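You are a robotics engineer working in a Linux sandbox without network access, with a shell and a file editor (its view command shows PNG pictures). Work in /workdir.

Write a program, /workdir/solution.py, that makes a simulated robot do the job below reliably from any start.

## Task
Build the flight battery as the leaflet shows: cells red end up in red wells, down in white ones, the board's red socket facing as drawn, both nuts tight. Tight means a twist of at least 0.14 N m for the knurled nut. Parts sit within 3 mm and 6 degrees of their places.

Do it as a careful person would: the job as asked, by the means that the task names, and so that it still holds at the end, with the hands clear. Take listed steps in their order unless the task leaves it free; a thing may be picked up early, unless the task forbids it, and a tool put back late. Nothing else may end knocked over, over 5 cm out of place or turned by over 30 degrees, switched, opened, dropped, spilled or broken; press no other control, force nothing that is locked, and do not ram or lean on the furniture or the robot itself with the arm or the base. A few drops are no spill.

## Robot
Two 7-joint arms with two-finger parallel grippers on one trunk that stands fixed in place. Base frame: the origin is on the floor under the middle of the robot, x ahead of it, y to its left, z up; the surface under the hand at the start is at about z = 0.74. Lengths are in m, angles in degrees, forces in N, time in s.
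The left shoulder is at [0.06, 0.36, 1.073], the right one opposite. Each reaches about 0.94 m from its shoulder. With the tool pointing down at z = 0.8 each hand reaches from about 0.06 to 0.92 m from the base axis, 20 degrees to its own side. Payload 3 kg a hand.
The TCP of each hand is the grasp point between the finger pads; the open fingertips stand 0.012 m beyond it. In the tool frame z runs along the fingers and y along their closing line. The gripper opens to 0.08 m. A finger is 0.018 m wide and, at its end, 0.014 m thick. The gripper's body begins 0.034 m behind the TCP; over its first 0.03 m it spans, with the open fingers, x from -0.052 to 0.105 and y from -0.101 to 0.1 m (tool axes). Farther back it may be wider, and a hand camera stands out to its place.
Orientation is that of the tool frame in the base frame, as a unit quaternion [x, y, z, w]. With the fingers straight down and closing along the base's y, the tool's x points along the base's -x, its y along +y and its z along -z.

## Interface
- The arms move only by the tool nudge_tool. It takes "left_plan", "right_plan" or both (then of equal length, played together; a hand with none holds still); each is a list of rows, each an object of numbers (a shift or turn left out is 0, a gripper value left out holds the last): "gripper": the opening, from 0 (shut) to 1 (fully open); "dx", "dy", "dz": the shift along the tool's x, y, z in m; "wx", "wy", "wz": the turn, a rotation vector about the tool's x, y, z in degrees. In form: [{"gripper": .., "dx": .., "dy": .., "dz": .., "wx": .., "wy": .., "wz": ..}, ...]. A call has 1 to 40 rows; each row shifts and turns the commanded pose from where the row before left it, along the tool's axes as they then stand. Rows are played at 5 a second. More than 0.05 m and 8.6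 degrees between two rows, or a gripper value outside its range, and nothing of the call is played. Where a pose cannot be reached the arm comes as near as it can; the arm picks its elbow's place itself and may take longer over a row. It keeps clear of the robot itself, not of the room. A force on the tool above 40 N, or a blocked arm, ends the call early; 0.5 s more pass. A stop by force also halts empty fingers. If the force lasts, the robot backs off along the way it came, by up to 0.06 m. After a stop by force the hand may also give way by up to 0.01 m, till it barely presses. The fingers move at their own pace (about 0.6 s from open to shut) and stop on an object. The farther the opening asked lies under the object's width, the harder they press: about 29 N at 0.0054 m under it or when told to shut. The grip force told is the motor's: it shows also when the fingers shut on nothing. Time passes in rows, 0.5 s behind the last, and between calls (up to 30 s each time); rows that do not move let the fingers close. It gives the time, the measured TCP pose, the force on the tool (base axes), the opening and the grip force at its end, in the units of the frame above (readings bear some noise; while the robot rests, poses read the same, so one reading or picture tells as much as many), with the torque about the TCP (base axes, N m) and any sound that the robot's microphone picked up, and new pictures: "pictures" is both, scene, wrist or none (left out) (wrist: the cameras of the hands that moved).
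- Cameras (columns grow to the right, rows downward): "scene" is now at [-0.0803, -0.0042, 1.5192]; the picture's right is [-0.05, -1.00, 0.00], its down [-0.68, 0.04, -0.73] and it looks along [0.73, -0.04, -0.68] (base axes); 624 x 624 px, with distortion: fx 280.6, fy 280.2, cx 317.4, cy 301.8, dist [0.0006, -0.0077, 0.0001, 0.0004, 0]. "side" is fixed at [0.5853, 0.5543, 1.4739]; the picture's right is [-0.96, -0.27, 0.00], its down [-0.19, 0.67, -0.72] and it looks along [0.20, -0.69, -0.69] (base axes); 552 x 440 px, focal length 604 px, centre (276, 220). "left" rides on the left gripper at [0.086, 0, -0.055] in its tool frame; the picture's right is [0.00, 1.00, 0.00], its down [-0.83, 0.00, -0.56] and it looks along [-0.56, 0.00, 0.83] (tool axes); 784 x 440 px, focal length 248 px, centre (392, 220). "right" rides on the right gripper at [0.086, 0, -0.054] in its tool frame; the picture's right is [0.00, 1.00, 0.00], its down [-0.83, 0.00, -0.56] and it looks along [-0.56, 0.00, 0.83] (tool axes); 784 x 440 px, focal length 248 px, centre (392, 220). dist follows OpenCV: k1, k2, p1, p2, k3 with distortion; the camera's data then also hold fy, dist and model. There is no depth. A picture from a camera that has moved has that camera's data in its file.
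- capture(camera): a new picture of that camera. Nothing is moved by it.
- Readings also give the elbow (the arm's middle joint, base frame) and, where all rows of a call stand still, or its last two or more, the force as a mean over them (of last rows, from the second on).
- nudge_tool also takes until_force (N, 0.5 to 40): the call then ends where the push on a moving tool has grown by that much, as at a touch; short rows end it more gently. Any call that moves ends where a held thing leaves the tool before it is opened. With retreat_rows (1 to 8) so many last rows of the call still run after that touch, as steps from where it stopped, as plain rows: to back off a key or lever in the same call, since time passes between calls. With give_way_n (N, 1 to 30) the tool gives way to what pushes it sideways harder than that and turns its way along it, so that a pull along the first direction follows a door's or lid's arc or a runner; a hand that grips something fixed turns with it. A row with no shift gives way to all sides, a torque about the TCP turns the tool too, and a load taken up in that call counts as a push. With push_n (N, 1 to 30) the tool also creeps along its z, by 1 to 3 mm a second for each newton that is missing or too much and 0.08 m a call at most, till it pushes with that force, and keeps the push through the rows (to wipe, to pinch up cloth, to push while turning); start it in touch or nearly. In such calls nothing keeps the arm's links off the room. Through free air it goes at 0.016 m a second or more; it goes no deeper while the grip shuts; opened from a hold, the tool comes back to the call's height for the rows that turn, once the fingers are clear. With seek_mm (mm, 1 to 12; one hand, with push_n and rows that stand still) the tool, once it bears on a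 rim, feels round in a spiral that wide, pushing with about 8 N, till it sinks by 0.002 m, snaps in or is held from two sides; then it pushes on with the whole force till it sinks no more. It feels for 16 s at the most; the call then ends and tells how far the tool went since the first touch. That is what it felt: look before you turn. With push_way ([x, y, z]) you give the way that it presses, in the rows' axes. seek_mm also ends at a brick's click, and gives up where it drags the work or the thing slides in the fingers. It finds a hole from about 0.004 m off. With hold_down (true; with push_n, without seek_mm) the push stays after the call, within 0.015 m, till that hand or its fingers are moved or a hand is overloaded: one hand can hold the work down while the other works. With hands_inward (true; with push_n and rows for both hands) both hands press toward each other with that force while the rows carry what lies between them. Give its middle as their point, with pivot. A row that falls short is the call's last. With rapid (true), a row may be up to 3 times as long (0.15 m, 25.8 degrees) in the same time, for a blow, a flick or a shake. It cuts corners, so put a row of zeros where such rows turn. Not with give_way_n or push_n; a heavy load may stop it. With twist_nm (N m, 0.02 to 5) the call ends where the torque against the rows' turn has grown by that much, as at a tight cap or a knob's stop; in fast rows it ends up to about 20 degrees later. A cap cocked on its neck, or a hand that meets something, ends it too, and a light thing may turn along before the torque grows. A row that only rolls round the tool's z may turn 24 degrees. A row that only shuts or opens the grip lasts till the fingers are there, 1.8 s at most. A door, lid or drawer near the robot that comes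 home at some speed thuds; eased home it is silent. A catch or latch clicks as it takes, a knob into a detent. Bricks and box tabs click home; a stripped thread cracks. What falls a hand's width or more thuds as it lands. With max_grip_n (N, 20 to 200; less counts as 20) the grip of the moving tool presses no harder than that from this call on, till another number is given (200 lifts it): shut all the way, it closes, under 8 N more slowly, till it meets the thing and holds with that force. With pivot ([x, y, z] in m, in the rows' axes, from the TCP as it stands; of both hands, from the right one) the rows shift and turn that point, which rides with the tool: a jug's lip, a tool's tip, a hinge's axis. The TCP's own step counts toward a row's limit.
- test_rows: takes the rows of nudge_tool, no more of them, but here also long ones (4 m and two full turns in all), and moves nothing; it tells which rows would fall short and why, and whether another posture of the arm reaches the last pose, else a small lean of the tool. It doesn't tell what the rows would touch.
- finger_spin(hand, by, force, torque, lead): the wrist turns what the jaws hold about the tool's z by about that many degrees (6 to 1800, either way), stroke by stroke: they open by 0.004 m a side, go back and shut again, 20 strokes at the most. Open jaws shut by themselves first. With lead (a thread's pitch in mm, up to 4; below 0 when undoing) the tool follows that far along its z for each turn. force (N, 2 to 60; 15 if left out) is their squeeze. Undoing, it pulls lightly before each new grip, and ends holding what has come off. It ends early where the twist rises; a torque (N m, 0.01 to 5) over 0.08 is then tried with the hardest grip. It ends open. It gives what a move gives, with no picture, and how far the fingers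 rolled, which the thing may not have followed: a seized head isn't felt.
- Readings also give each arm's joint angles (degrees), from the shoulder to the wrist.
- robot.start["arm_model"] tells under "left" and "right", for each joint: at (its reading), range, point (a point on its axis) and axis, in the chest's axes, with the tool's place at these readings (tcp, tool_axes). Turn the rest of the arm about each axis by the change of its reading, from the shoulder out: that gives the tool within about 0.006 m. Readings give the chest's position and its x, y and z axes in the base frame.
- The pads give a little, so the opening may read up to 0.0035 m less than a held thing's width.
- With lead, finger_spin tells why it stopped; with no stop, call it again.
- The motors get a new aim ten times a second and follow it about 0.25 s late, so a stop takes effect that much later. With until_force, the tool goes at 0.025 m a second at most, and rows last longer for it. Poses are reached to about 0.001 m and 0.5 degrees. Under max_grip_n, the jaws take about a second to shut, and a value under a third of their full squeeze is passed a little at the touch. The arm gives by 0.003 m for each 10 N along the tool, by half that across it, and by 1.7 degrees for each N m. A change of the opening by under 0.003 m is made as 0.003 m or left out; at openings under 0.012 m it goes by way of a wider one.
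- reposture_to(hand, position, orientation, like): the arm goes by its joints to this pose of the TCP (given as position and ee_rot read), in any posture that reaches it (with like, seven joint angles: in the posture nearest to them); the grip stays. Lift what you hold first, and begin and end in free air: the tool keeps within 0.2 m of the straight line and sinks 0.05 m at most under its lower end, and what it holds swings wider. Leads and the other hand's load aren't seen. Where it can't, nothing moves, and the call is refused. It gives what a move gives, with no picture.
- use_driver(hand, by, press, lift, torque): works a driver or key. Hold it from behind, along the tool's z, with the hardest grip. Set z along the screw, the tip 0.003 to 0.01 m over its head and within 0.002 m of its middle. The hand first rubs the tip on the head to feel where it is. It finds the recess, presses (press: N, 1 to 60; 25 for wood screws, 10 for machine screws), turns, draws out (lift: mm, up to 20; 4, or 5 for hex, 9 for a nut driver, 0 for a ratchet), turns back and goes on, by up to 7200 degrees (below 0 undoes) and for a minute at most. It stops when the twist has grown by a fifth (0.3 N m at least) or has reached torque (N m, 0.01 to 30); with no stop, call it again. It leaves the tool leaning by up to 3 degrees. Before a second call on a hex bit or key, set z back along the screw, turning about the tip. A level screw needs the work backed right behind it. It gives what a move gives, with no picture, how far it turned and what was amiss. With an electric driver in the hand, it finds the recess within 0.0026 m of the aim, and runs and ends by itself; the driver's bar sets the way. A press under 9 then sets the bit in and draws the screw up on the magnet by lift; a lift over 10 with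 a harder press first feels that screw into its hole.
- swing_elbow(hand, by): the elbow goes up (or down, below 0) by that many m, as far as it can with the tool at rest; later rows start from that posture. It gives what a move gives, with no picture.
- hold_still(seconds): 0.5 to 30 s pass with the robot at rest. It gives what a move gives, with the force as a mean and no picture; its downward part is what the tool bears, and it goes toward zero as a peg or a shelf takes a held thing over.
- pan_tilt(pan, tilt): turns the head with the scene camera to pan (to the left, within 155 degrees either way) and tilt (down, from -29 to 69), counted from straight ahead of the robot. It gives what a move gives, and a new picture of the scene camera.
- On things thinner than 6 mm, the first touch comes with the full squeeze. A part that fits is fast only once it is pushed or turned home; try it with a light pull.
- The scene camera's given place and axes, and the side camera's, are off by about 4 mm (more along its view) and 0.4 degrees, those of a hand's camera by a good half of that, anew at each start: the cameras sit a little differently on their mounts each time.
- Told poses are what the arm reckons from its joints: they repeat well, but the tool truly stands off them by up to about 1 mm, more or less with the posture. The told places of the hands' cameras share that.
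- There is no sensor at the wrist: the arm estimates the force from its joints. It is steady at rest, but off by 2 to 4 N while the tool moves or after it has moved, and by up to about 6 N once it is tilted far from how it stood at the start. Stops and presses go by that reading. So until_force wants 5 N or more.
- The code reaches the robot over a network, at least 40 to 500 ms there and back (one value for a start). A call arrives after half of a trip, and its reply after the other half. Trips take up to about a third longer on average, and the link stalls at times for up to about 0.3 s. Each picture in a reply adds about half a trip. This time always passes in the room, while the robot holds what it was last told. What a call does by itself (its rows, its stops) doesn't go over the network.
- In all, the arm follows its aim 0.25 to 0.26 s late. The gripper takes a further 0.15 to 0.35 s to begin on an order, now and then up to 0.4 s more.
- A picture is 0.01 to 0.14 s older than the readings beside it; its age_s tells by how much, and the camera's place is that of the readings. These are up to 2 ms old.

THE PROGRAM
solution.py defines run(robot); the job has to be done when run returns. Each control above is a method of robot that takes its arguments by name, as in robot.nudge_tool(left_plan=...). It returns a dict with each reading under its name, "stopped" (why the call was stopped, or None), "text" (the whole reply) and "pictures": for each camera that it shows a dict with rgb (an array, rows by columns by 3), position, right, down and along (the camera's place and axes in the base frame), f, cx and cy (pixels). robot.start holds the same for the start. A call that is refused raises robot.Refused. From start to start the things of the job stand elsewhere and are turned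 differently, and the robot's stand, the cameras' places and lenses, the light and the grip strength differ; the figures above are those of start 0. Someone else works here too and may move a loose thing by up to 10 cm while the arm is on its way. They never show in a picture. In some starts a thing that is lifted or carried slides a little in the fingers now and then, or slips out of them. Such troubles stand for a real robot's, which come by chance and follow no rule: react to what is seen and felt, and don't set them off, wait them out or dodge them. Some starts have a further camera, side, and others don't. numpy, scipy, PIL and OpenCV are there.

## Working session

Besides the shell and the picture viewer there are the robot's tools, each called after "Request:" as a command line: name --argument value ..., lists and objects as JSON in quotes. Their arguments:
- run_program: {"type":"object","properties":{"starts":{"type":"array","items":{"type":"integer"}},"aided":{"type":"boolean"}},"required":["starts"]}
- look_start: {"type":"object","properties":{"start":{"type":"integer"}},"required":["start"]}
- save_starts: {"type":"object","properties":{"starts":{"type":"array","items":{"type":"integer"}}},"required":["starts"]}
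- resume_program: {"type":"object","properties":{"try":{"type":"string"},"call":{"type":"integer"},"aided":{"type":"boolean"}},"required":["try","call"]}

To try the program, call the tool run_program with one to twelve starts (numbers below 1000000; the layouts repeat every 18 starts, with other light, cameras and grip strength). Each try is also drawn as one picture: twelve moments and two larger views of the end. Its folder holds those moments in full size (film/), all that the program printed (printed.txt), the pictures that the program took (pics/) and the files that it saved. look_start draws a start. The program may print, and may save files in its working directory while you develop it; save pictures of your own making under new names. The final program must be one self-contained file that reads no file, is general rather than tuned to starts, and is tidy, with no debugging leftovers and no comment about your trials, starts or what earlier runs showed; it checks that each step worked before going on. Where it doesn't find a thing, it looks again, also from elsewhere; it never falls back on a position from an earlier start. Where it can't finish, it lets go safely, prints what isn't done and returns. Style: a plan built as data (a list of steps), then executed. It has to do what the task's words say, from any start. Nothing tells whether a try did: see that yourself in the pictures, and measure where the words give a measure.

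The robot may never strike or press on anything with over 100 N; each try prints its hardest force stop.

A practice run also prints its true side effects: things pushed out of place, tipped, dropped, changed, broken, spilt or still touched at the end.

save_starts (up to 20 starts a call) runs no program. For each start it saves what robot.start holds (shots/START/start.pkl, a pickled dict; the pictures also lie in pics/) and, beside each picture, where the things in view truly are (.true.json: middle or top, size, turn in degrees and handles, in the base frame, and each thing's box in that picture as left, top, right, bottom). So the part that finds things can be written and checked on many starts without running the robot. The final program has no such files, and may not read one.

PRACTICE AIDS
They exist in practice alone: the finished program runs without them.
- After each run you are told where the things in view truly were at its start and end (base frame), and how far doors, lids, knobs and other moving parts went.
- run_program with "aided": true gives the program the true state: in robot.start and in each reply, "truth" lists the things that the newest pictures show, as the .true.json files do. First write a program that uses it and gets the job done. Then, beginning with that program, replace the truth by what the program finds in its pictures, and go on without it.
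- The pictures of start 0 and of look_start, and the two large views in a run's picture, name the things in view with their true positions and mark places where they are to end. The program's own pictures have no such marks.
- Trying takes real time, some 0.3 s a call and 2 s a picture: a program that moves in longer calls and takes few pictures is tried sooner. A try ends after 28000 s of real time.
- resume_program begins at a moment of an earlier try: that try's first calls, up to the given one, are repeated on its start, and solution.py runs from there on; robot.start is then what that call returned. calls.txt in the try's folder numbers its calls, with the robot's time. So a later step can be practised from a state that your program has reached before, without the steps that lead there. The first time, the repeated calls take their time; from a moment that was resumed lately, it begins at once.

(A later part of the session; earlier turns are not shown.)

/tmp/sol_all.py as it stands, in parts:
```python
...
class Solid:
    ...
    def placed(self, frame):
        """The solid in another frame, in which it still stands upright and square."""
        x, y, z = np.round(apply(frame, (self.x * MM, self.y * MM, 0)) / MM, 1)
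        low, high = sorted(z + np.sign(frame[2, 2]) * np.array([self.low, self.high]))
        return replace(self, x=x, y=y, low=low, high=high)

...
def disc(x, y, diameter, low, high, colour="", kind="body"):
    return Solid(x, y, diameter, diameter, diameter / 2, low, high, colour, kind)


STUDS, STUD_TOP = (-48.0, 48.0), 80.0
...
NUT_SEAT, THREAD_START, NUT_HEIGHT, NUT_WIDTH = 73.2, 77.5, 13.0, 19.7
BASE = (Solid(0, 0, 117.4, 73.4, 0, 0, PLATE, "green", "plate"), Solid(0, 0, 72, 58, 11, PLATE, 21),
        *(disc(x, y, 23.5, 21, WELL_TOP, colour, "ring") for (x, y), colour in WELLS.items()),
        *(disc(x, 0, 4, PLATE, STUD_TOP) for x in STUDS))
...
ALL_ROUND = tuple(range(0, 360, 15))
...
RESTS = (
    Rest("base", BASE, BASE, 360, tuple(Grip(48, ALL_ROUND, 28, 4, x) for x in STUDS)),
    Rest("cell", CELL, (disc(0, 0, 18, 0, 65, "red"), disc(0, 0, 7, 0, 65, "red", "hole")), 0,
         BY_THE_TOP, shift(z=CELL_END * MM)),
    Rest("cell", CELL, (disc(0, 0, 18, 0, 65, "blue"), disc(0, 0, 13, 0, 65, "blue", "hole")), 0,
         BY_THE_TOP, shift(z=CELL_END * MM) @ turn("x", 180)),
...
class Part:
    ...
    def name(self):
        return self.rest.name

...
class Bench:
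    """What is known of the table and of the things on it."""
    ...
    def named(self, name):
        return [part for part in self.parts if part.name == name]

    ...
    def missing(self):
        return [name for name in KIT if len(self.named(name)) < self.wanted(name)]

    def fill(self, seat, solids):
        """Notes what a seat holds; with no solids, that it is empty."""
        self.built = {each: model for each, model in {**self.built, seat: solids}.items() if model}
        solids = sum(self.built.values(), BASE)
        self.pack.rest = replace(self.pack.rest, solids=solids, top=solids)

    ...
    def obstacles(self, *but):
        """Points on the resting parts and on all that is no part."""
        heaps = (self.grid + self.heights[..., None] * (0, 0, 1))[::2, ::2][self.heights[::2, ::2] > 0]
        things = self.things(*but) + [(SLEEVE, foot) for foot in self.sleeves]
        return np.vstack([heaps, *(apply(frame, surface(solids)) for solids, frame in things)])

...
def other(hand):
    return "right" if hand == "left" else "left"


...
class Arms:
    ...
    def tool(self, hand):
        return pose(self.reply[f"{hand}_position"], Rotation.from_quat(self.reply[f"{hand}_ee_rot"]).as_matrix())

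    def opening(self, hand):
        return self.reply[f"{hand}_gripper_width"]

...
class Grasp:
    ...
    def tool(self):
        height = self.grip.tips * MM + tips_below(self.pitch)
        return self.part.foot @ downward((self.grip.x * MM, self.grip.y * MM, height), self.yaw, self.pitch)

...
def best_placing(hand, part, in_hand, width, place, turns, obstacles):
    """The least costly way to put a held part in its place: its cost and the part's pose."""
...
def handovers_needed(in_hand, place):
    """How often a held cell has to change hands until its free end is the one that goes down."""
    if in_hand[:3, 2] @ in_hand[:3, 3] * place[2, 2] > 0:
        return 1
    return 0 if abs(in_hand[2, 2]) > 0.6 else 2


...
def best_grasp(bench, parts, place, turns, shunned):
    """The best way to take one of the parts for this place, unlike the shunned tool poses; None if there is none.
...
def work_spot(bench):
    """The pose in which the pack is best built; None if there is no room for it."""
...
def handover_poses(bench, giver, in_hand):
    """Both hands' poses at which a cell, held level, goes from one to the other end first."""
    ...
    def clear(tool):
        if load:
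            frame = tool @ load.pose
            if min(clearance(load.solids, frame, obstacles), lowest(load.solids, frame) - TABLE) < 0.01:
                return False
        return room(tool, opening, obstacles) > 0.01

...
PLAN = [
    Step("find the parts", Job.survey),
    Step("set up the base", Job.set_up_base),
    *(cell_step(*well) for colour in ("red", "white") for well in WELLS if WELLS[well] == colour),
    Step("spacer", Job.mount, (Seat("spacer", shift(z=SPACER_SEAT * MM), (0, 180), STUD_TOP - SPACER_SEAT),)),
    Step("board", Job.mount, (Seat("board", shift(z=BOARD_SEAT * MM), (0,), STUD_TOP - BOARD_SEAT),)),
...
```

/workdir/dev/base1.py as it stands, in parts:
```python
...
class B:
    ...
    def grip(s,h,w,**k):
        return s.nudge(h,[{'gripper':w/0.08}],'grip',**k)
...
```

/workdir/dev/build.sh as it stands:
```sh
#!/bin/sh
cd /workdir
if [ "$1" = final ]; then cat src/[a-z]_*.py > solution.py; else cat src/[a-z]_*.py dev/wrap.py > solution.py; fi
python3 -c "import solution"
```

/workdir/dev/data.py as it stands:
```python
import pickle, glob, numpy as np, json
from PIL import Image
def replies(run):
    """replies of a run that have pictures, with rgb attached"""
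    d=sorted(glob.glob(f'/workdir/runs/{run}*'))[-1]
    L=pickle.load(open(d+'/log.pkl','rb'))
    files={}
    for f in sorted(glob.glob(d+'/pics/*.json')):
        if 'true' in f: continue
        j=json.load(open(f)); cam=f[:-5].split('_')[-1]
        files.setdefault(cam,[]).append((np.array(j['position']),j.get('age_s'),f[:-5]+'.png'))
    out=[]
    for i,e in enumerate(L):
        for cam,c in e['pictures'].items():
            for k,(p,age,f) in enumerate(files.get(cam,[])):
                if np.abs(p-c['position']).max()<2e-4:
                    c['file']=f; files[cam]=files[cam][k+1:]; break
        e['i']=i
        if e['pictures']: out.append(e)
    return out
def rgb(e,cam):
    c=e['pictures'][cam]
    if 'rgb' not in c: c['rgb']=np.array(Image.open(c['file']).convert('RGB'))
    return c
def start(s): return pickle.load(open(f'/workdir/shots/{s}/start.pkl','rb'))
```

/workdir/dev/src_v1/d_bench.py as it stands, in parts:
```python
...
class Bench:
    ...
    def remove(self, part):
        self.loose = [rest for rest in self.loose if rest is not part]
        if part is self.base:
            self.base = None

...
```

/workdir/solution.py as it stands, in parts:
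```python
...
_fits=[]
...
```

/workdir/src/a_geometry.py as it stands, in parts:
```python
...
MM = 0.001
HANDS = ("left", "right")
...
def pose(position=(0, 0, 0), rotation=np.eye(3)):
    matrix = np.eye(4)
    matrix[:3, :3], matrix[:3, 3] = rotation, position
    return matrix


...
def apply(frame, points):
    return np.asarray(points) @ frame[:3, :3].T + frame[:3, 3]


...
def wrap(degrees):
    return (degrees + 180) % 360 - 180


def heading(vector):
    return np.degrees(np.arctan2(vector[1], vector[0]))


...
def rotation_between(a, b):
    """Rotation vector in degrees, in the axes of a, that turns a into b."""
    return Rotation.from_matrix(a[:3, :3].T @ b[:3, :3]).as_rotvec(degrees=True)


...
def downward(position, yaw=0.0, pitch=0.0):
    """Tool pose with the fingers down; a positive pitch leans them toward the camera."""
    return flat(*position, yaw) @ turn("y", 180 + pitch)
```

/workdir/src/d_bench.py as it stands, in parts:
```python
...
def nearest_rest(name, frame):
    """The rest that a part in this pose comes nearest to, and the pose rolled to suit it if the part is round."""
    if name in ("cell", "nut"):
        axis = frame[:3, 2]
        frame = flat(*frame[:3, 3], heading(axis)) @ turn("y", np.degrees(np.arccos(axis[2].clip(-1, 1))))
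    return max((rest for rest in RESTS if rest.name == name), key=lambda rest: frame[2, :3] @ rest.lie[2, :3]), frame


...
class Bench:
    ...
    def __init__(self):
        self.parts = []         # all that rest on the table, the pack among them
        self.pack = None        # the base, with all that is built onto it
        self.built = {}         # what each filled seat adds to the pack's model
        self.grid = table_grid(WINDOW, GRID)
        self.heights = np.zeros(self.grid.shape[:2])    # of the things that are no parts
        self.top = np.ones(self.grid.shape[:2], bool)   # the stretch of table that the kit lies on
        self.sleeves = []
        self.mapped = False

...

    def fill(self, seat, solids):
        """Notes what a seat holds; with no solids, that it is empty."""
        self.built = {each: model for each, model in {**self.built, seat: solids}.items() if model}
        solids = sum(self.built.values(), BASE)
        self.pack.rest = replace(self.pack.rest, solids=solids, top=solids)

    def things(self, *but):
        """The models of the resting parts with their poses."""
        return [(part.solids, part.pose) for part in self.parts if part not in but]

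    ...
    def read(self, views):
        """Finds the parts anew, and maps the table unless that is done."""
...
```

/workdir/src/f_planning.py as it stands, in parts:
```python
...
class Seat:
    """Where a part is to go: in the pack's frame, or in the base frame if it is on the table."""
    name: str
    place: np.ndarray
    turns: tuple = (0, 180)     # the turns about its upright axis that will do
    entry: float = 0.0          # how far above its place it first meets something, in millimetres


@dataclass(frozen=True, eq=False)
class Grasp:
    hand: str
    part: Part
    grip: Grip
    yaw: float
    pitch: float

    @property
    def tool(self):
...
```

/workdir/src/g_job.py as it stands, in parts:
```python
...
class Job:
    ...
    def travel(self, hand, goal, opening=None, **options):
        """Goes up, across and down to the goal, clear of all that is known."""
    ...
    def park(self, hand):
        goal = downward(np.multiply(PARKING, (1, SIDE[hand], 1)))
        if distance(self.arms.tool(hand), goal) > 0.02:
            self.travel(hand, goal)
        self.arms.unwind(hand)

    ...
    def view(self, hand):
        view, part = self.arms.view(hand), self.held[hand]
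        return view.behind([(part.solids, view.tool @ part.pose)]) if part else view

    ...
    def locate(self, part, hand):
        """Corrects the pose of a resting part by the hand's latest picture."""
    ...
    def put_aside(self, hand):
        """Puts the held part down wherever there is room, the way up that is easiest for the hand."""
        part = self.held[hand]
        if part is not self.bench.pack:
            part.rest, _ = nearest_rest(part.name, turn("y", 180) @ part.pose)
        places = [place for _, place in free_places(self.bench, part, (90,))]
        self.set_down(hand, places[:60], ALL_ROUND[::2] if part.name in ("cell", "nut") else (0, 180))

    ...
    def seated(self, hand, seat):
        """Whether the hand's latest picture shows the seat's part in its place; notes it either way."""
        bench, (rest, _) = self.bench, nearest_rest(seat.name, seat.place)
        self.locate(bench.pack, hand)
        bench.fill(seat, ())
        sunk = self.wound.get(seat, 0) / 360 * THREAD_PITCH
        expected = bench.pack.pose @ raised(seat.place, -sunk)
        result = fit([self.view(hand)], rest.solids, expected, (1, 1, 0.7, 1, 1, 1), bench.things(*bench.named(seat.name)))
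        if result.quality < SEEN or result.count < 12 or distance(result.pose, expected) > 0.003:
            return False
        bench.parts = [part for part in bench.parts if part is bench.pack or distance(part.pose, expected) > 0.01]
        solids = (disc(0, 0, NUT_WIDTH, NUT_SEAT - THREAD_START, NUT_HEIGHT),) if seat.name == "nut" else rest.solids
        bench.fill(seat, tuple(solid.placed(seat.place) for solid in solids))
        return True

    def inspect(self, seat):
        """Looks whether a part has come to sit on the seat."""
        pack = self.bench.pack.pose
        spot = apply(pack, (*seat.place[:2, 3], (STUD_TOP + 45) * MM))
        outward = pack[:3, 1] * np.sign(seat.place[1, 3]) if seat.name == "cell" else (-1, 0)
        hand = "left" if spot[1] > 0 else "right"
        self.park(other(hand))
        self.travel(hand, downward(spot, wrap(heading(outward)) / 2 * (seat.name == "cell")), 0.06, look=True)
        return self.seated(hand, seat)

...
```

```bash
cd /workdir/dev; cat > wrap.py <<'EOF'


# ---- dev wrapper
import pickle as _pk, time as _time, traceback as _tb, base64 as _b64, zlib as _zl
np.set_printoptions(suppress=True,precision=1,linewidth=200)
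_notes=[]
def _show(T): return '%s y%.1f t%s'%(T[:3,3]*1000,heading(T[:3,0]),np.degrees(T[:2,2]))
class _Logger:
    def __init__(s,robot):
        s._r=robot; s.start=robot.start; s.Refused=robot.Refused; s.log=[]; s._keep('start',{},robot.start); s.hook=None
    def _keep(s,name,k,rep):
        e={a:b for a,b in rep.items() if a not in('pictures','arm_model')}
        e['pictures']={c:{a:b for a,b in p.items() if a!='rgb'} for c,p in rep.get('pictures',{}).items()}
        e['call']=name; e['args']=k; s.log.append(e)
        extra=[l for l in rep.get('text','').split('\n') if l and not l.startswith(('left_','right_','t:','chest','head','right joints','left joints','pictures','stopped in row'))]
        if extra and name!='start': _note('   text',' / '.join(extra)[:300])
    def __getattr__(s,name):
        f=getattr(s._r,name)
        def g(**k):
            if s.hook: s.hook(name,k)
            rep=f(**k); s._keep(name,k,rep); return rep
        return g
_L=[None]
def _note(*a): _notes.append('%4d '%(len(_L[0].log)-1 if _L[0] else 0)+' '.join(map(str,a)))
_NAME={'base':'pack base','spacer':'cell spacer','board':'contact board','nut':'knurled nut','cell':'flight cell'}
def _truth(job,name,P):
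    T=[t for t in job.arms.reply.get('truth',[]) if t['name']==_NAME[name]]
    if not T: return ''
    t=min(T,key=lambda t:np.linalg.norm(np.array(t['centre'])-P[:3,3]))
    return 'ERR %s foot %.1f yaw %s tilt %s'%((P[:2,3]-t['centre'][:2])*1000,(P[2,3]-t['foot_top_z'][0])*1000-(32.5 if name=='cell' else 0),t['yaw'],t['tilt'])
_SEATS=[s.arguments[0] for s in PLAN if s.arguments and isinstance(s.arguments[0],Seat)]
def _ri(p): return RESTS.index(p.rest) if p.rest in RESTS else 0
def _dump(j,full=True):
    b=j.bench; D=lambda p:p and (_ri(p),p.pose.copy(),p.quality,p.askew,p is b.pack)
    d=dict(i=len(_L[0].log)-1,parts=[D(p) for p in b.parts],held={h:D(p) for h,p in j.held.items()},built=[_SEATS.index(s) for s in b.built],
           wound={_SEATS.index(s):w for s,w in j.wound.items()},mounts=dict(j.arms.mounts),balances=dict(j.arms.balances),sleeves=b.sleeves,mapped=b.mapped)
    if full: d.update(heights=b.heights,top=b.top)
    return d
def _load(j,d):
    b=j.bench
    def P(t):
        if not t: return None
        p=Part(RESTS[t[0]],t[1].copy(),t[2],t[3])
        if t[4]: b.pack=p
        return p
    b.parts=[P(t) for t in d['parts']]; j.held={h:P(t) for h,t in d['held'].items()}
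    for k in d['built']: b.fill(_SEATS[k])
    j.wound={_SEATS[k]:w for k,w in d['wound'].items()}; j.arms.mounts=dict(d['mounts']); j.arms.balances=dict(d['balances']); j.arms.calibrated=set(HANDS)
    b.sleeves=d['sleeves']; b.mapped=d['mapped']
    if 'heights' in d: b.heights=d['heights']; b.top=d['top']
_states=[]; _jobs=[]; _fits=[]
_fit0=fit
def fit(*a,**k):
    r=_fit0(*a,**k); _fits.append(r); return r
def _wrap(name,after):
    f=getattr(Job,name)
    def g(self,*a,**k):
        _fits.clear(); before=None; res='raised'
        if name in('locate','measure','seated'):
            part=a[0] if name=='locate' else self.held[a[0]] if name=='measure' else self.bench.pack; before=part.pose.copy()
            d=_dump(self,False); d.update(kind=name,hand=a[1] if name=='locate' else a[0],part=self.bench.parts.index(part) if part in self.bench.parts else None,seat=_SEATS.index(a[1]) if name=='seated' else None); _states.append(d)
        try: res=f(self,*a,**k); return res
        finally:
            try: after(self,before,res,*a,**k)
            except Exception as e: _note('note failed',name,repr(e))
    setattr(Job,name,g)
def _q(b=None):
    if not _fits: return 'q-'
    b=b or max(_fits,key=lambda f:f.quality); return 'q%.2f n%d/%d'%(b.quality,b.count,len(_fits))
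_wrap('locate',lambda j,b,r,part,hand:_note('  locate',part.name,_q(),'ASKEW'*part.askew,_show(part.pose),'moved',(part.pose-b)[:3,3]*1000,_truth(j,part.name,part.pose)))
_wrap('measure',lambda j,b,r,hand:_note('  measure',hand[0],j.held[hand].name,_q(),j.held[hand].pose[:3,3]*1000,'moved',(j.held[hand].pose-b)[:3,3]*1000,rotation_between(b,j.held[hand].pose),'z %.1f'%((j.arms.tool(hand)@j.held[hand].pose)[2,3]*1000),_truth(j,j.held[hand].name,j.arms.tool(hand)@j.held[hand].pose)))
_wrap('seated',lambda j,b,r,hand,seat:_note('  seated',seat.name,r,_q(_fits[-1]),(_fits[-1].pose-j.bench.pack.pose@seat.place)[:3,3]*1000))
_wrap('pick',lambda j,b,r,g:_note(' pick',g.hand,g.part.name,_ri(g.part),'yaw',g.yaw,'pitch',g.pitch,'w %.1f'%(j.arms.opening(g.hand)*1000),'N',j.arms.reply[g.hand+'_grasp_force']))
_wrap('survey',lambda j,b,r:_note(' survey missing',j.bench.missing(),' '.join('%s%d%s(%.0f %.0f %.0f %.2f)'%(p.name[:2],_ri(p),'~'*p.askew,*p.pose[:3,3]*1000,p.quality) for p in j.bench.parts)))
def _mv(j,b,r,hand,*way,**k):
    if 'until_force' in k: _note('   guarded',hand[0],'stop' if j.arms.reply['stopped'] else 'free','off',(j.arms.tool(hand)-way[-1])[:3,3]*1000,'F',j.arms.reply[hand+'_contact_force'])
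_wrap('move',_mv)
_carry=carry_out
def carry_out(job,step):
    _note('STEP',step.name,'t',job.arms.reply['t'],'real %.0f'%(_time.time()-_t0))
    _jobs.append(dict(_dump(job),step=PLAN.index(step)))
    return _carry(job,step)
_print=print
def print(*a): _note('PRINT',*a); _print(len(_L[0].log)-1,*a)
_run=run
def run(robot):
    global _t0
    _t0=_time.time(); _L[0]=_Logger(robot)
    try: _run(_L[0])
    except Exception: _print(_tb.format_exc()[-900:])
    finally:
        _pk.dump(_L[0].log,open('log.pkl','wb')); _pk.dump(_states,open('states.pkl','wb')); open('jobs.pkl','wb').write(_zl.compress(_pk.dumps(_jobs))); open('notes.txt','w').write('\n'.join(_notes)+'\n')
EOF
cat > t14.py <<'EOF'
from lib import *
import time
def load(s):
    P,H,top,sl=pickle.load(open(f'/tmp/bench{s}.pkl','rb')); b=Bench(); b.parts=[Part(RESTS[i],p) for i,p in P]
    b.pack,b.heights,b.top,b.sleeves,b.mapped=b.parts[0],H,top,sl,True
    return b
def gs(g): return 'NONE' if g is None else '%s%d%s'%(g.hand[0],g.pitch,'!' if g.grip.cost else '')
SEATS=[s.arguments[0] for s in PLAN if s.arguments and isinstance(s.arguments[0],Seat)]
if __name__=='__main__':
  for s in (map(int,sys.argv[1:]) if sys.argv[1:] else range(18)):
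    b=load(s); t=time.time(); pack=work_spot(b); c=0; t1=time.time()-t
    out='%d spot %.3f %.3f %.0f %.1fs '%(s,*pack[:2,3],heading(pack[:3,0]),t1)
    if pack is not b.pack.pose: out+=gs(best_grasp(b,[b.pack],pack,(0,180),[]))
    else: out+='stay'
    b.pack.pose=pack; t=time.time()
    for seat in SEATS:
        parts=b.named(seat.name)
        g=best_grasp(b,parts,pack@seat.place,seat.turns,[]); out+=' | '+gs(g)
        p=g.part if g else parts[0]
        b.parts.remove(p)
        if g and p.name=='cell' and handovers_needed(g.in_hand,seat.place): H=handover_poses(b,g.hand,g.in_hand); out+='*'+str(H and H[1][:2,3])
        elif g and best_placing(g.hand,p,g.in_hand,g.grip.width*MM,pack@seat.place,seat.turns,b.obstacles())[0]==np.inf: out+='INF'
        b.fill(seat)
    print(out,'%.0fs'%(time.time()-t))
EOF
```

```text
(no output)
```

```bash
cd /workdir; python3 - <<'EOF'
import re
def sub(f,a,b):
    s=open(f).read(); assert s.count(a)==1,(f,a,s.count(a)); open(f,'w').write(s.replace(a,b))
sub('src/d_bench.py','''        self.built = {}         # what each filled seat adds to the pack's model
''','''        self.built = []         # the seats that are filled
''')
sub('src/d_bench.py','''    def fill(self, seat, solids):
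        """Notes what a seat holds; with no solids, that it is empty."""
        self.built = {each: model for each, model in {**self.built, seat: solids}.items() if model}
        solids = sum(self.built.values(), BASE)
''','''    def fill(self, seat, filled=True):
        """Notes whether a seat holds its part."""
        self.built = [each for each in self.built if each is not seat] + [seat] * filled
        solids = sum((each.solids for each in self.built), BASE)
''')
sub('src/f_planning.py','''    """Where a part is to go: in the pack's frame, or in the base frame if it is on the table."""
''','''    """Where a part is to go, in the pack's frame."""
''')
sub('src/f_planning.py','''    entry: float = 0.0          # how far above its place it first meets something, in millimetres
''','''    entry: float = 0.0          # how far above its place it first meets something, in millimetres

    @property
    def model(self):
        return nearest_rest(self.name, self.place)[0].solids

    @property
    def solids(self):
        """What the part adds to the pack's model; a nut may be anywhere on the thread."""
        model = (disc(0, 0, NUT_WIDTH, NUT_SEAT - THREAD_START, NUT_HEIGHT),) if self.name == "nut" else self.model
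        return tuple(solid.placed(self.place) for solid in model)
''')
sub('src/g_job.py','''        bench, (rest, _) = self.bench, nearest_rest(seat.name, seat.place)
        self.locate(bench.pack, hand)
        bench.fill(seat, ())
''','''        bench = self.bench
        bench.fill(seat, False)
        self.locate(bench.pack, hand)
''')
sub('src/g_job.py','''        result = fit([self.view(hand)], rest.solids, expected, (1, 1, 0.7, 1, 1, 1), bench.things(*bench.named(seat.name)))
''','''        others = bench.things(*bench.named(seat.name))
        result = fit([self.view(hand)], seat.model, expected, (1, 1, 0.7, 1, 1, 1), others)
''')
sub('src/g_job.py','''        solids = (disc(0, 0, NUT_WIDTH, NUT_SEAT - THREAD_START, NUT_HEIGHT),) if seat.name == "nut" else rest.solids
        bench.fill(seat, tuple(solid.placed(seat.place) for solid in solids))
''','''        bench.fill(seat)
''')
sub('src/g_job.py','''        pack = self.bench.pack.pose
        spot = apply(pack, (*seat.place[:2, 3], (STUD_TOP + 45) * MM))
        outward = pack[:3, 1] * np.sign(seat.place[1, 3]) if seat.name == "cell" else (-1, 0)
        hand = "left" if spot[1] > 0 else "right"
        self.park(other(hand))
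        self.travel(hand, downward(spot, wrap(heading(outward)) / 2 * (seat.name == "cell")), 0.06, look=True)
''','''        spot = apply(self.bench.pack.pose, (*seat.place[:2, 3], (STUD_TOP + 45) * MM))
        hand = "left" if spot[1] > 0 else "right"
        self.park(other(hand))
        self.travel(hand, downward(spot), 0.06, look=True)
''')
sub('src/g_job.py','''ALL_ROUND[::2] if part.name in ("cell", "nut") else (0, 180))''','''(0, 180) if part.rest.period else ALL_ROUND[::2])''')
EOF
cd dev; python3 t14.py
```

```text
0 spot 0.600 0.210 90 2.6s l-8 | l0 | l0 | l0 | l0 | l0 | l0*[ 0.6  -0.07] | r-24 | r8 | l0 | l0 16s
1 spot 0.630 0.000 90 1.4s r0 | l0 | l0 | l0 | l0 | l-8 | l-8*[ 0.6  -0.15] | r0 | r0 | r0 | r0 9s
2 spot 0.630 0.000 90 0.7s r0 | l0 | l0 | l0 | l0 | l-8 | l-16*[0.64 0.13] | r-16 | r0 | r0 | r0 7s
3 spot 0.585 -0.060 90 2.8s r0 | r0 | l0 | l0 | l0 | l-8 | l-8*[ 0.68 -0.11] | r0 | l0 | r0 | r0 8s
4 spot 0.585 0.000 90 1.2s l0 | r0 | l0 | r0 | r0 | r0 | r0*[0.68 0.19] | r0 | r0 | r0 | r0 17s
5 spot 0.720 0.135 90 2.5s l0 | l0 | l0 | l0 | l0 | l-8 | l-8*[0.64 0.01] | l0 | l8 | l0 | l0 10s
6 spot 0.705 -0.030 90 1.8s l0 | l-8 | l0 | l0 | l0 | l0 | l0*[ 0.64 -0.19] | r0 | r0 | r0 | r0 11s
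7 spot 0.720 0.000 75 2.6s r0 | l0 | l0 | l0 | l0 | l0 | l0*[0.6  0.01] | r0 | r0 | r0 | l0 16s
8 spot 0.630 0.000 90 0.8s l0 | l0 | l0 | l0 | l0 | l0 | l0*[0.64 0.09] | l0 | r-8 | r0 | r0 9s
9 spot 0.630 0.000 90 0.9s r0 | l0 | l0 | l0 | l0 | l0 | l0*[0.64 0.09] | r0 | r0 | r0 | r0 10s
10 spot 0.675 0.045 60 4.5s l0 | l0 | l0 | l0 | l0 | l0 | l0*[ 0.68 -0.11] | r8 | r0 | l0 | l-16 10s
11 spot 0.630 0.135 90 2.0s l0 | l0 | l0 | l-8 | l0 | l-16 | l-24*[ 0.6  -0.11] | r-16 | l0 | l0 | l-8 7s
12 spot 0.602 -0.045 -93 0.5s stay | l0 | l0 | l0 | l0 | l0 | l0*[ 0.68 -0.19] | r0 | r0 | r0 | r0 11s
13 spot 0.720 -0.090 90 2.6s l-16 | l-24 | l-8 | l0 | r-16 | l-8 | l0*[0.6  0.01] | r-8 | r0 | r0 | r0 12s
14 spot 0.630 -0.015 90 0.7s r0 | l0 | l0 | l0 | l0 | l0 | l0*[ 0.64 -0.19] | r-8 | r-16 | r0 | r0 11s
15 spot 0.630 0.075 90 1.6s l0 | l0 | l0 | l0 | l0 | l0 | l0*[ 0.68 -0.07] | l-24 | r0 | r0 | r0 10s
16 spot 0.540 -0.045 90 0.8s r0 | l0 | l0 | l0 | l0 | l0 | l0*[ 0.64 -0.19] | r-24! | l0 | r0 | r0 15s
17 spot 0.765 0.000 90 3.1s l0 | l-16 | l-8 | l0 | l-8 | l-16 | l-8*[ 0.6  -0.15] | l0 | r8 | r0 | r-16 7s
```

```bash
cd /workdir; dev/build.sh && echo ok
```

```text
ok
```

Request:
run_program --starts '[12,2]' --aided true

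```text
start 12: the program ran to its end; ended at 425 s after 151 calls; force stops 0; side effects: none; picture: runs/021_start12/film.png
truly, at the start (base frame, m): pack base middle [0.603, -0.043, 0.78], turned -93.0 degrees; flight cell middle [0.663, 0.146, 0.776], turned -66.0 degrees; flight cell middle [0.679, 0.107, 0.776], turned -16.0 degrees; flight cell middle [0.701, 0.163, 0.776], turned 34.0 degrees; flight cell middle [0.718, 0.124, 0.776], turned 84.0 degrees; flight cell middle [0.739, 0.18, 0.776], turned 134.0 degrees; flight cell middle [0.756, 0.141, 0.776], turned -176.0 degrees; cell spacer middle [0.842, -0.338, 0.746], turned -89.0 degrees; contact board middle [0.782, -0.087, 0.748], turned -81.0 degrees; knurled nut middle [0.589, -0.287, 0.746], turned -150.0 degrees; knurled nut middle [0.674, -0.291, 0.746], turned 126.0 degrees; cell holder middle [0.709, 0.144, 0.748], turned -66.0 degrees
truly, at the end (base frame, m): pack base middle [0.603, -0.044, 0.78], turned -93.0 degrees; flight cell middle [0.62, -0.069, 0.777], turned 94.0 degrees; flight cell middle [0.622, -0.021, 0.777], turned -34.0 degrees; flight cell middle [0.621, -0.044, 0.777], turned -45.0 degrees; flight cell middle [0.588, -0.019, 0.777], turned 96.0 degrees; flight cell middle [0.586, -0.042, 0.777], turned 101.0 degrees; flight cell middle [0.585, -0.067, 0.777], turned 152.0 degrees; cell spacer middle [0.604, -0.043, 0.806], turned -93.0 degrees; contact board middle [0.782, -0.087, 0.748], turned -81.0 degrees; knurled nut middle [0.589, -0.287, 0.746], turned -150.0 degrees; knurled nut middle [0.674, -0.291, 0.746], turned 126.0 degrees; receiver middle [0.72, -0.525, 0.767], turned -90.0 degrees; card holder middle [0.72, -0.525, 0.747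], turned -90.0 degrees; timer cover middle [0.725, -0.7, 0.78], turned -90.0 degrees
90 spacer: the base is not where it was
102 spacer: the base is nowhere to be seen
110 spacer: the base is nowhere to be seen
118 spacer: the base is nowhere to be seen
126 spacer: the base is nowhere to be seen
135 spacer: the base is nowhere to be seen
143 spacer: the base is nowhere to be seen
151 spacer: the base is nowhere to be seen
151 Not done: spacer; board; screw nut 1 on; screw nut 2 on; tighten nut 1; tighten nut 2; hands clear

start 2: the program ran to its end; ended at 446 s after 162 calls; force stops 0; side effects: none; picture: runs/021_start2/film.png
truly, at the start (base frame, m): pack base middle [0.631, -0.037, 0.78], turned 138.0 degrees; flight cell middle [0.752, 0.135, 0.776], turned -69.0 degrees; flight cell middle [0.767, 0.095, 0.776], turned -19.0 degrees; flight cell middle [0.791, 0.15, 0.776], turned 31.0 degrees; flight cell middle [0.806, 0.111, 0.776], turned 81.0 degrees; flight cell middle [0.83, 0.165, 0.776], turned 131.0 degrees; flight cell middle [0.846, 0.126, 0.776], turned -179.0 degrees; cell spacer middle [0.797, -0.016, 0.746], turned -96.0 degrees; contact board middle [0.737, -0.311, 0.748], turned 10.0 degrees; knurled nut middle [0.631, -0.238, 0.746], turned -96.0 degrees; knurled nut middle [0.579, -0.236, 0.746], turned -33.0 degrees; cell holder middle [0.799, 0.13, 0.748], turned -69.0 degrees; receiver middle [0.72, -0.525, 0.767], turned -90.0 degrees; card holder middle [0.72, -0.525, 0.747], turned -90.0 degrees
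truly, at the end (base frame, m): pack base middle [0.631, 0.0, 0.78], turned 91.0 degrees; flight cell middle [0.648, -0.024, 0.777], turned -37.0 degrees; flight cell middle [0.648, 0.0, 0.777], turned -48.0 degrees; flight cell middle [0.647, 0.024, 0.777], turned -29.0 degrees; flight cell middle [0.613, 0.0, 0.777], turned 8.0 degrees; flight cell middle [0.614, -0.024, 0.777], turned 72.0 degrees; flight cell middle [0.613, 0.024, 0.777], turned -91.0 degrees; cell spacer middle [0.631, 0.0, 0.806], turned -89.0 degrees; contact board middle [0.737, -0.311, 0.748], turned 10.0 degrees; knurled nut middle [0.631, -0.238, 0.746], turned -96.0 degrees; knurled nut middle [0.579, -0.236, 0.746], turned -33.0 degrees; receiver middle [0.72, -0.525, 0.767], turned -90.0 degrees; card holder middle [0.72, -0.525, 0.747], turned -90.0 degrees; timer cover middle [0.725, -0.7, 0.78], turned -90.0 degrees
102 spacer: the base is not where it was
113 spacer: the base is nowhere to be seen
121 spacer: the base is nowhere to be seen
129 spacer: the base is nowhere to be seen
138 spacer: the base is nowhere to be seen
146 spacer: the base is nowhere to be seen
154 spacer: the base is nowhere to be seen
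162 spacer: the base is nowhere to be seen
162 Not done: spacer; board; screw nut 1 on; screw nut 2 on; tighten nut 1; tighten nut 2; hands clear
```

```bash
cd /workdir; cut -c1-220 runs/021_start12/notes.txt | head -90
```

```text
   0 STEP find the parts t 0.0 real 0
   5 STEP set up the base t 16.8 real 11
   5 STEP cell red end up in the well at (-24, -17.5) t 16.8 real 12
   7   locate cell q0.76 n91/1  [717.8 123.7 776.7] y0.0 t[ 0. -0.] moved [ 0.3 -0.7 -0. ] ERR [-0.2 -0.3] foot 0.2 yaw 84.0 tilt 0
   9    guarded l free off [-0.1 -0.1  0.7] F [0.3, 0.8, 0.5]
  10  pick left cell 1 yaw 255 pitch 0 w 17.7 N 23.0
  11   measure l cell q0.97 n85/1 [-0.1  0.1 26.3] moved [ 0.4  0.1 -0.1] [ 0.1 -0.3 -0. ] z 867.0 ERR [ 0.1 -0.1] foot 0.5 yaw 96.0 tilt 1
  11   locate base q0.95 n268/1  [603.4 -43.2 740. ] y-92.9 t[-0. -0.] moved [1.2 0.5 0.1] ERR [ 0.4 -0.2] foot 0.0 yaw -93.0 tilt 0
  13    guarded l free off [-0.4  0.6 -1.1] F [0.4, 2.0, -1.1]
  13   measure l cell q0.97 n85/1 [ 0.2  0.1 26.3] moved [ 0.3  0.  -0.1] [ 0.4 -0.2 -0. ] z 800.1 ERR [-0.2 -0.3] foot 0.6 yaw 96.0 tilt 0
  13   locate base q0.83 n158/1  [603.4 -43.3 740.2] y-92.9 t[-0. -0.] moved [ 0.  -0.1  0.2] ERR [ 0.4 -0.3] foot 0.2 yaw -93.0 tilt 0
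  14    guarded l stop off [ 0.4 -0.4  3.5] F [1.2, -0.6, 0.9]
  16   locate base q0.78 n239/1  [603.5 -43.6 740.1] y-93.0 t[-0. -0.] moved [ 0.1 -0.3 -0.1] ERR [0.5 0.4] foot 0.1 yaw -93.0 tilt 0
  16   seated cell True q0.81 n71/2 [ 0.1 -0.6  0.3]
  16 STEP cell red end up in the well at (24, -17.5) t 46.3 real 31
  18   locate cell q0.80 n87/1  [756.4 140.9 776.6] y-0.0 t[-0. -0.] moved [ 0.7 -0.8 -0.1] ERR [ 0.4 -0.1] foot 0.1 yaw -176.0 tilt 0
  20    guarded l free off [-0.3 -0.5 -0.6] F [1.2, -1.5, 0.3]
  21  pick left cell 1 yaw 300 pitch 0 w 17.7 N 22.7
  22   measure l cell q0.98 n84/1 [ 0.1  0.1 24.9] moved [-0.1  0.1 -0.2] [ 0.4 -0.1  0. ] z 866.3 ERR [-0.4 -0.5] foot 0.8 yaw 151.0 tilt 0
  22   locate base q0.92 n351/1  [603.6 -43.3 740. ] y-93.0 t[ 0. -0.] moved [ 0.1  0.2 -0.1] ERR [0.6 0.7] foot -0.0 yaw -93.0 tilt 0
  24    guarded l free off [-0.6  0.7 -1. ] F [-1.5, -0.2, -1.2]
  24   measure l cell q0.94 n78/1 [ 0.2  0.1 24.8] moved [ 0.1 -0.  -0.1] [0.1 0.1 0. ] z 800.2 ERR [ 0.2 -0.6] foot 0.7 yaw 151.0 tilt 1
  24   locate base q0.76 n251/1  [603.3 -43.3 740.4] y-93.1 t[ 0. -0.] moved [-0.3  0.1  0.4] ERR [0.3 0.7] foot 0.4 yaw -93.0 tilt 0
  25    guarded l stop off [ 0.5 -0.6  3.1] F [1.4, 1.7, 1.3]
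  27   locate base q0.83 n313/1  [603.4 -43.3 740.2] y-93.0 t[ 0. -0.] moved [ 0.1 -0.  -0.3] ERR [0.4 0.7] foot 0.2 yaw -93.0 tilt 0
  27   seated cell True q0.94 n83/2 [-0.1 -0.8 -0.2]
  27 STEP cell red end up in the well at (0, 17.5) t 73.8 real 47
  29   locate cell q0.81 n96/1  [701.3 162.2 776.6] y0.0 t[-0. -0.] moved [ 0.9 -0.8 -0.1] ERR [ 0.3 -0.8] foot 0.1 yaw 34.0 tilt 0
  31    guarded l free off [-0.3 -0.7  0.4] F [0.2, 0.5, 1.3]
  32  pick left cell 1 yaw 345 pitch 0 w 17.7 N 23.3
  33   measure l cell q0.97 n84/1 [-0.   0.2 25.5] moved [ 0.1  0.1 -0.3] [0.4 0.1 0. ] z 865.3 ERR [-0.3 -0.3] foot 0.8 yaw -44.0 tilt 0
  33   locate base q0.84 n357/1  [603.5 -43.6 740.2] y-92.8 t[ 0. -0.] moved [ 0.1 -0.3  0.1] ERR [0.5 0.4] foot 0.2 yaw -93.0 tilt 0
  35    guarded l free off [ 0.3 -0.  -0.3] F [0.2, 0.0, 0.4]
  35   measure l cell q0.97 n84/1 [ 0.5  0.2 25.3] moved [ 0.5 -0.1 -0.2] [ 0.   0.4 -0. ] z 801.3 ERR [ 0.3 -0. ] foot 0.8 yaw -44.0 tilt 0
  35   locate base q0.75 n253/1  [603.4 -43.4 740.4] y-92.8 t[ 0. -0.] moved [-0.1  0.2  0.1] ERR [0.4 0.6] foot 0.4 yaw -93.0 tilt 0
  36    guarded l stop off [ 0.  -0.5  3.2] F [0.5, 0.3, 1.5]
  38   locate base q0.69 n285/1  [603.2 -43.5 740.2] y-92.8 t[ 0. -0.] moved [-0.2 -0.1 -0.2] ERR [0.2 0.5] foot 0.2 yaw -93.0 tilt 0
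  38   seated cell True q0.92 n81/2 [-0.1 -0.7 -0. ]
  38 STEP cell red end down in the well at (0, -17.5) t 102.5 real 63
  40   locate cell q0.78 n92/1  [739.5 179.5 776.6] y0.0 t[ 0. -0.] moved [ 0.9 -0.7 -0.1] ERR [ 0.5 -0.5] foot 0.1 yaw 134.0 tilt 180
  42    guarded l free off [-0.3 -0.8  0.4] F [0.4, 1.5, 0.3]
  43  pick left cell 2 yaw 300 pitch 0 w 17.7 N 23.4
  44   measure l cell q0.82 n72/1 [ 0.2 -0.  25.9] moved [-0.3 -0.1 -0.2] [-0.  -0.1 -0. ] z 865.5 ERR [-0.2 -0.7] foot -0.0 yaw 101.0 tilt 180
  44   locate base q0.85 n373/1  [603.8 -43.3 740.1] y-93.1 t[-0. -0.] moved [ 0.6  0.2 -0.1] ERR [0.8 0.7] foot 0.1 yaw -93.0 tilt 0
  46    guarded l free off [-0.5  0.1 -0.6] F [0.1, 1.1, -0.1]
  46   measure l cell q0.62 n28/6 [ 0.3  0.  25.9] moved [ 0.   0.1 -0. ] [ 0.   0.1 -0. ] z 800.6 ERR [-0.1 -0.1] foot 0.1 yaw 100.0 tilt 180
  46   locate base q0.68 n244/1  [603.3 -43.3 740.5] y-93.1 t[ 0. -0.] moved [-0.5 -0.1  0.3] ERR [0.3 0.7] foot 0.5 yaw -93.0 tilt 0
  47    guarded l stop off [ 0.3 -0.4  3.1] F [0.1, 1.9, 0.5]
  49   locate base q0.73 n345/1  [603.5 -43.5 740.4] y-92.9 t[-0. -0.] moved [ 0.2 -0.2 -0. ] ERR [0.5 0.5] foot 0.4 yaw -93.0 tilt 0
  49   seated cell True q0.88 n52/2 [ 0.3  0.  -0.1]
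  49 STEP cell red end down in the well at (-24, 17.5) t 131.3 real 82
  51   locate cell q0.85 n89/1  [679.5 107.1 776.7] y0.0 t[-0. -0.] moved [ 1.2  0.3 -0. ] ERR [0.5 0.1] foot 0.2 yaw -16.0 tilt 180
  53    guarded l free off [-0.2 -1.1 -0.1] F [1.2, 0.6, 0.0]
  54  pick left cell 2 yaw 285 pitch 0 w 17.7 N 23.2
  55   measure l cell q0.81 n71/6 [ 1.2 -0.1 25.2] moved [ 0.2 -0.   0. ] [ 0.1  0.1 -0. ] z 867.5 ERR [0.2 0.5] foot 1.0 yaw -34.0 tilt 180
  55   locate base q0.84 n326/1  [603.8 -43.4 740.2] y-92.8 t[-0. -0.] moved [ 0.3  0.1 -0.2] ERR [0.8 0.6] foot 0.2 yaw -93.0 tilt 0
  57    guarded l free off [-0.1 -0.5  0.6] F [0.3, 1.5, 0.1]
  57   measure l cell q0.73 n65/6 [ 1.7 -0.2 25.2] moved [ 0.5 -0.1 -0.1] [ 0.5 -0.1  0. ] z 802.0 ERR [-0.5  0.6] foot 0.5 yaw -34.0 tilt 180
  57   locate base q0.75 n168/1  [603.8 -43.5 740.3] y-92.5 t[ 0. -0.] moved [ 0.  -0.1  0. ] ERR [0.8 0.5] foot 0.3 yaw -93.0 tilt 0
  58    guarded l free off [ 0.3 -0.   3.4] F [1.2, 1.5, 5.8]
  60   locate base q0.66 n247/1  [603.7 -43.6 740.4] y-92.9 t[ 0. -0.] moved [-0.1 -0.1  0.1] ERR [0.7 0.4] foot 0.4 yaw -93.0 tilt 0
  60   seated cell True q0.97 n76/2 [0.  0.  0.4]
  60 STEP cell red end down in the well at (24, 17.5) t 156.9 real 98
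  62   locate cell q0.81 n96/1  [662.4 145.5 776.6] y-0.0 t[0. 0.] moved [ 0.3 -0.4 -0.1] ERR [ 0.4 -0.5] foot 0.1 yaw -66.0 tilt 0
  64    guarded l free off [-0.   0.5 -0.1] F [0.9, -0.4, 2.2]
  65  pick left cell 1 yaw 300 pitch 0 w 17.7 N 22.9
  66   measure l cell q0.98 n84/1 [-0.5 -0.1 24.9] moved [-0.5 -0.1 -0.2] [-0.   0.2 -0. ] z 949.0 ERR [ 0.6 -0.1] foot -22.5 yaw 0.0 tilt 90
  69    guarded r free off [0.1 0.7 0.4] F [1.8, -1.8, -3.7]
  74   measure r cell q0.83 n73/1 [ 0.8 -0.  25.1] moved [ 0.7 -0.1  0.4] [0.1 0.1 0. ] z 865.8 ERR [-0.6  0.5] foot 0.3 yaw 93.0 tilt 180
  74   locate base q0.89 n335/1  [602.9 -42.9 740. ] y-93.0 t[ 0. -0.] moved [-0.8  0.7 -0.4] ERR [-0.1  1.1] foot 0.0 yaw -93.0 tilt 0
  76    guarded r free off [ 0.4 -0.3 -0.2] F [0.4, 0.5, 0.7]
  76   measure r cell q0.80 n70/6 [ 0.9  0.  25.1] moved [ 0.1  0.  -0. ] [-0.1 -0.1 -0. ] z 800.9 ERR [-0.6 -0.3] foot 0.4 yaw 94.0 tilt 180
  76   locate base q0.90 n201/1  [603.  -43.7 740.1] y-93.0 t[-0.  0.] moved [ 0.1 -0.8  0.1] ERR [0.  0.3] foot 0.1 yaw -93.0 tilt 0
  77    guarded r stop off [0.7 0.3 3.3] F [0.1, 1.8, -0.1]
  79   locate base q0.73 n312/1  [603.5 -43.3 740.1] y-92.8 t[0. 0.] moved [ 0.5  0.4 -0. ] ERR [0.5 0.7] foot 0.1 yaw -93.0 tilt 0
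  79   seated cell True q1.00 n78/2 [-0.1 -0.5  0.1]
  79 STEP spacer t 205.6 real 126
  81   locate spacer q0.96 n298/1  [ 841.6 -337.4  740.2] y91.1 t[ 0. -0.] moved [-3.  -0.   0.2] ERR [-0.4  0.6] foot 0.2 yaw -89.0 tilt 0
  83    guarded r free off [ 0.2 -0.6 -0.8] F [2.0, 0.4, 0.6]
  84  pick right spacer 4 yaw 0 pitch 0 w 57.7 N 23.4
  85   measure r spacer q0.94 n259/1 [ 0.  -0.  13.7] moved [ 0.7 -0.   0.3] [ 0.1 -0.3  0. ] z 835.3 ERR [-0.   0.5] foot 0.3 yaw -93.0 tilt 0
  85   locate base q0.91 n161/1  [603.6 -42.9 740. ] y-93.0 t[ 0. -0.] moved [ 0.1  0.4 -0.1] ERR [0.6 1.1] foot 0.0 yaw -93.0 tilt 0
  87    guarded r free off [-0.4  0.7 -0.4] F [0.4, 1.5, -0.7]
  87   measure r spacer q0.93 n257/1 [ 0.  -0.  13.7] moved [ 0. -0.  0.] [-0.  0. -0.] z 825.6 ERR [ 0.1 -0.2] foot -0.4 yaw -93.0 tilt 0
  87   locate base q0.86 n141/1  [603.2 -43.1 740. ] y-93.1 t[0. 0.] moved [-0.4 -0.1 -0. ] ERR [0.2 0.9] foot -0.0 yaw -93.0 tilt 0
  88    guarded r stop off [ 0.  -0.2  3.2] F [0.3, 0.3, 0.4]
  90   locate base q0.30 n158/7  [603.2 -43.1 740. ] y-93.1 t[0. 0.] moved [0. 0. 0.] ERR [0.2 0.9] foot -0.0 yaw -93.0 tilt 0
  90   seated spacer raised q0.14 n69/7 [-34.8   1.8 -59.9]
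  90 PRINT spacer: the base is not where it was
 102  survey missing ['base', 'spacer', 'board', 'nut'] 
```

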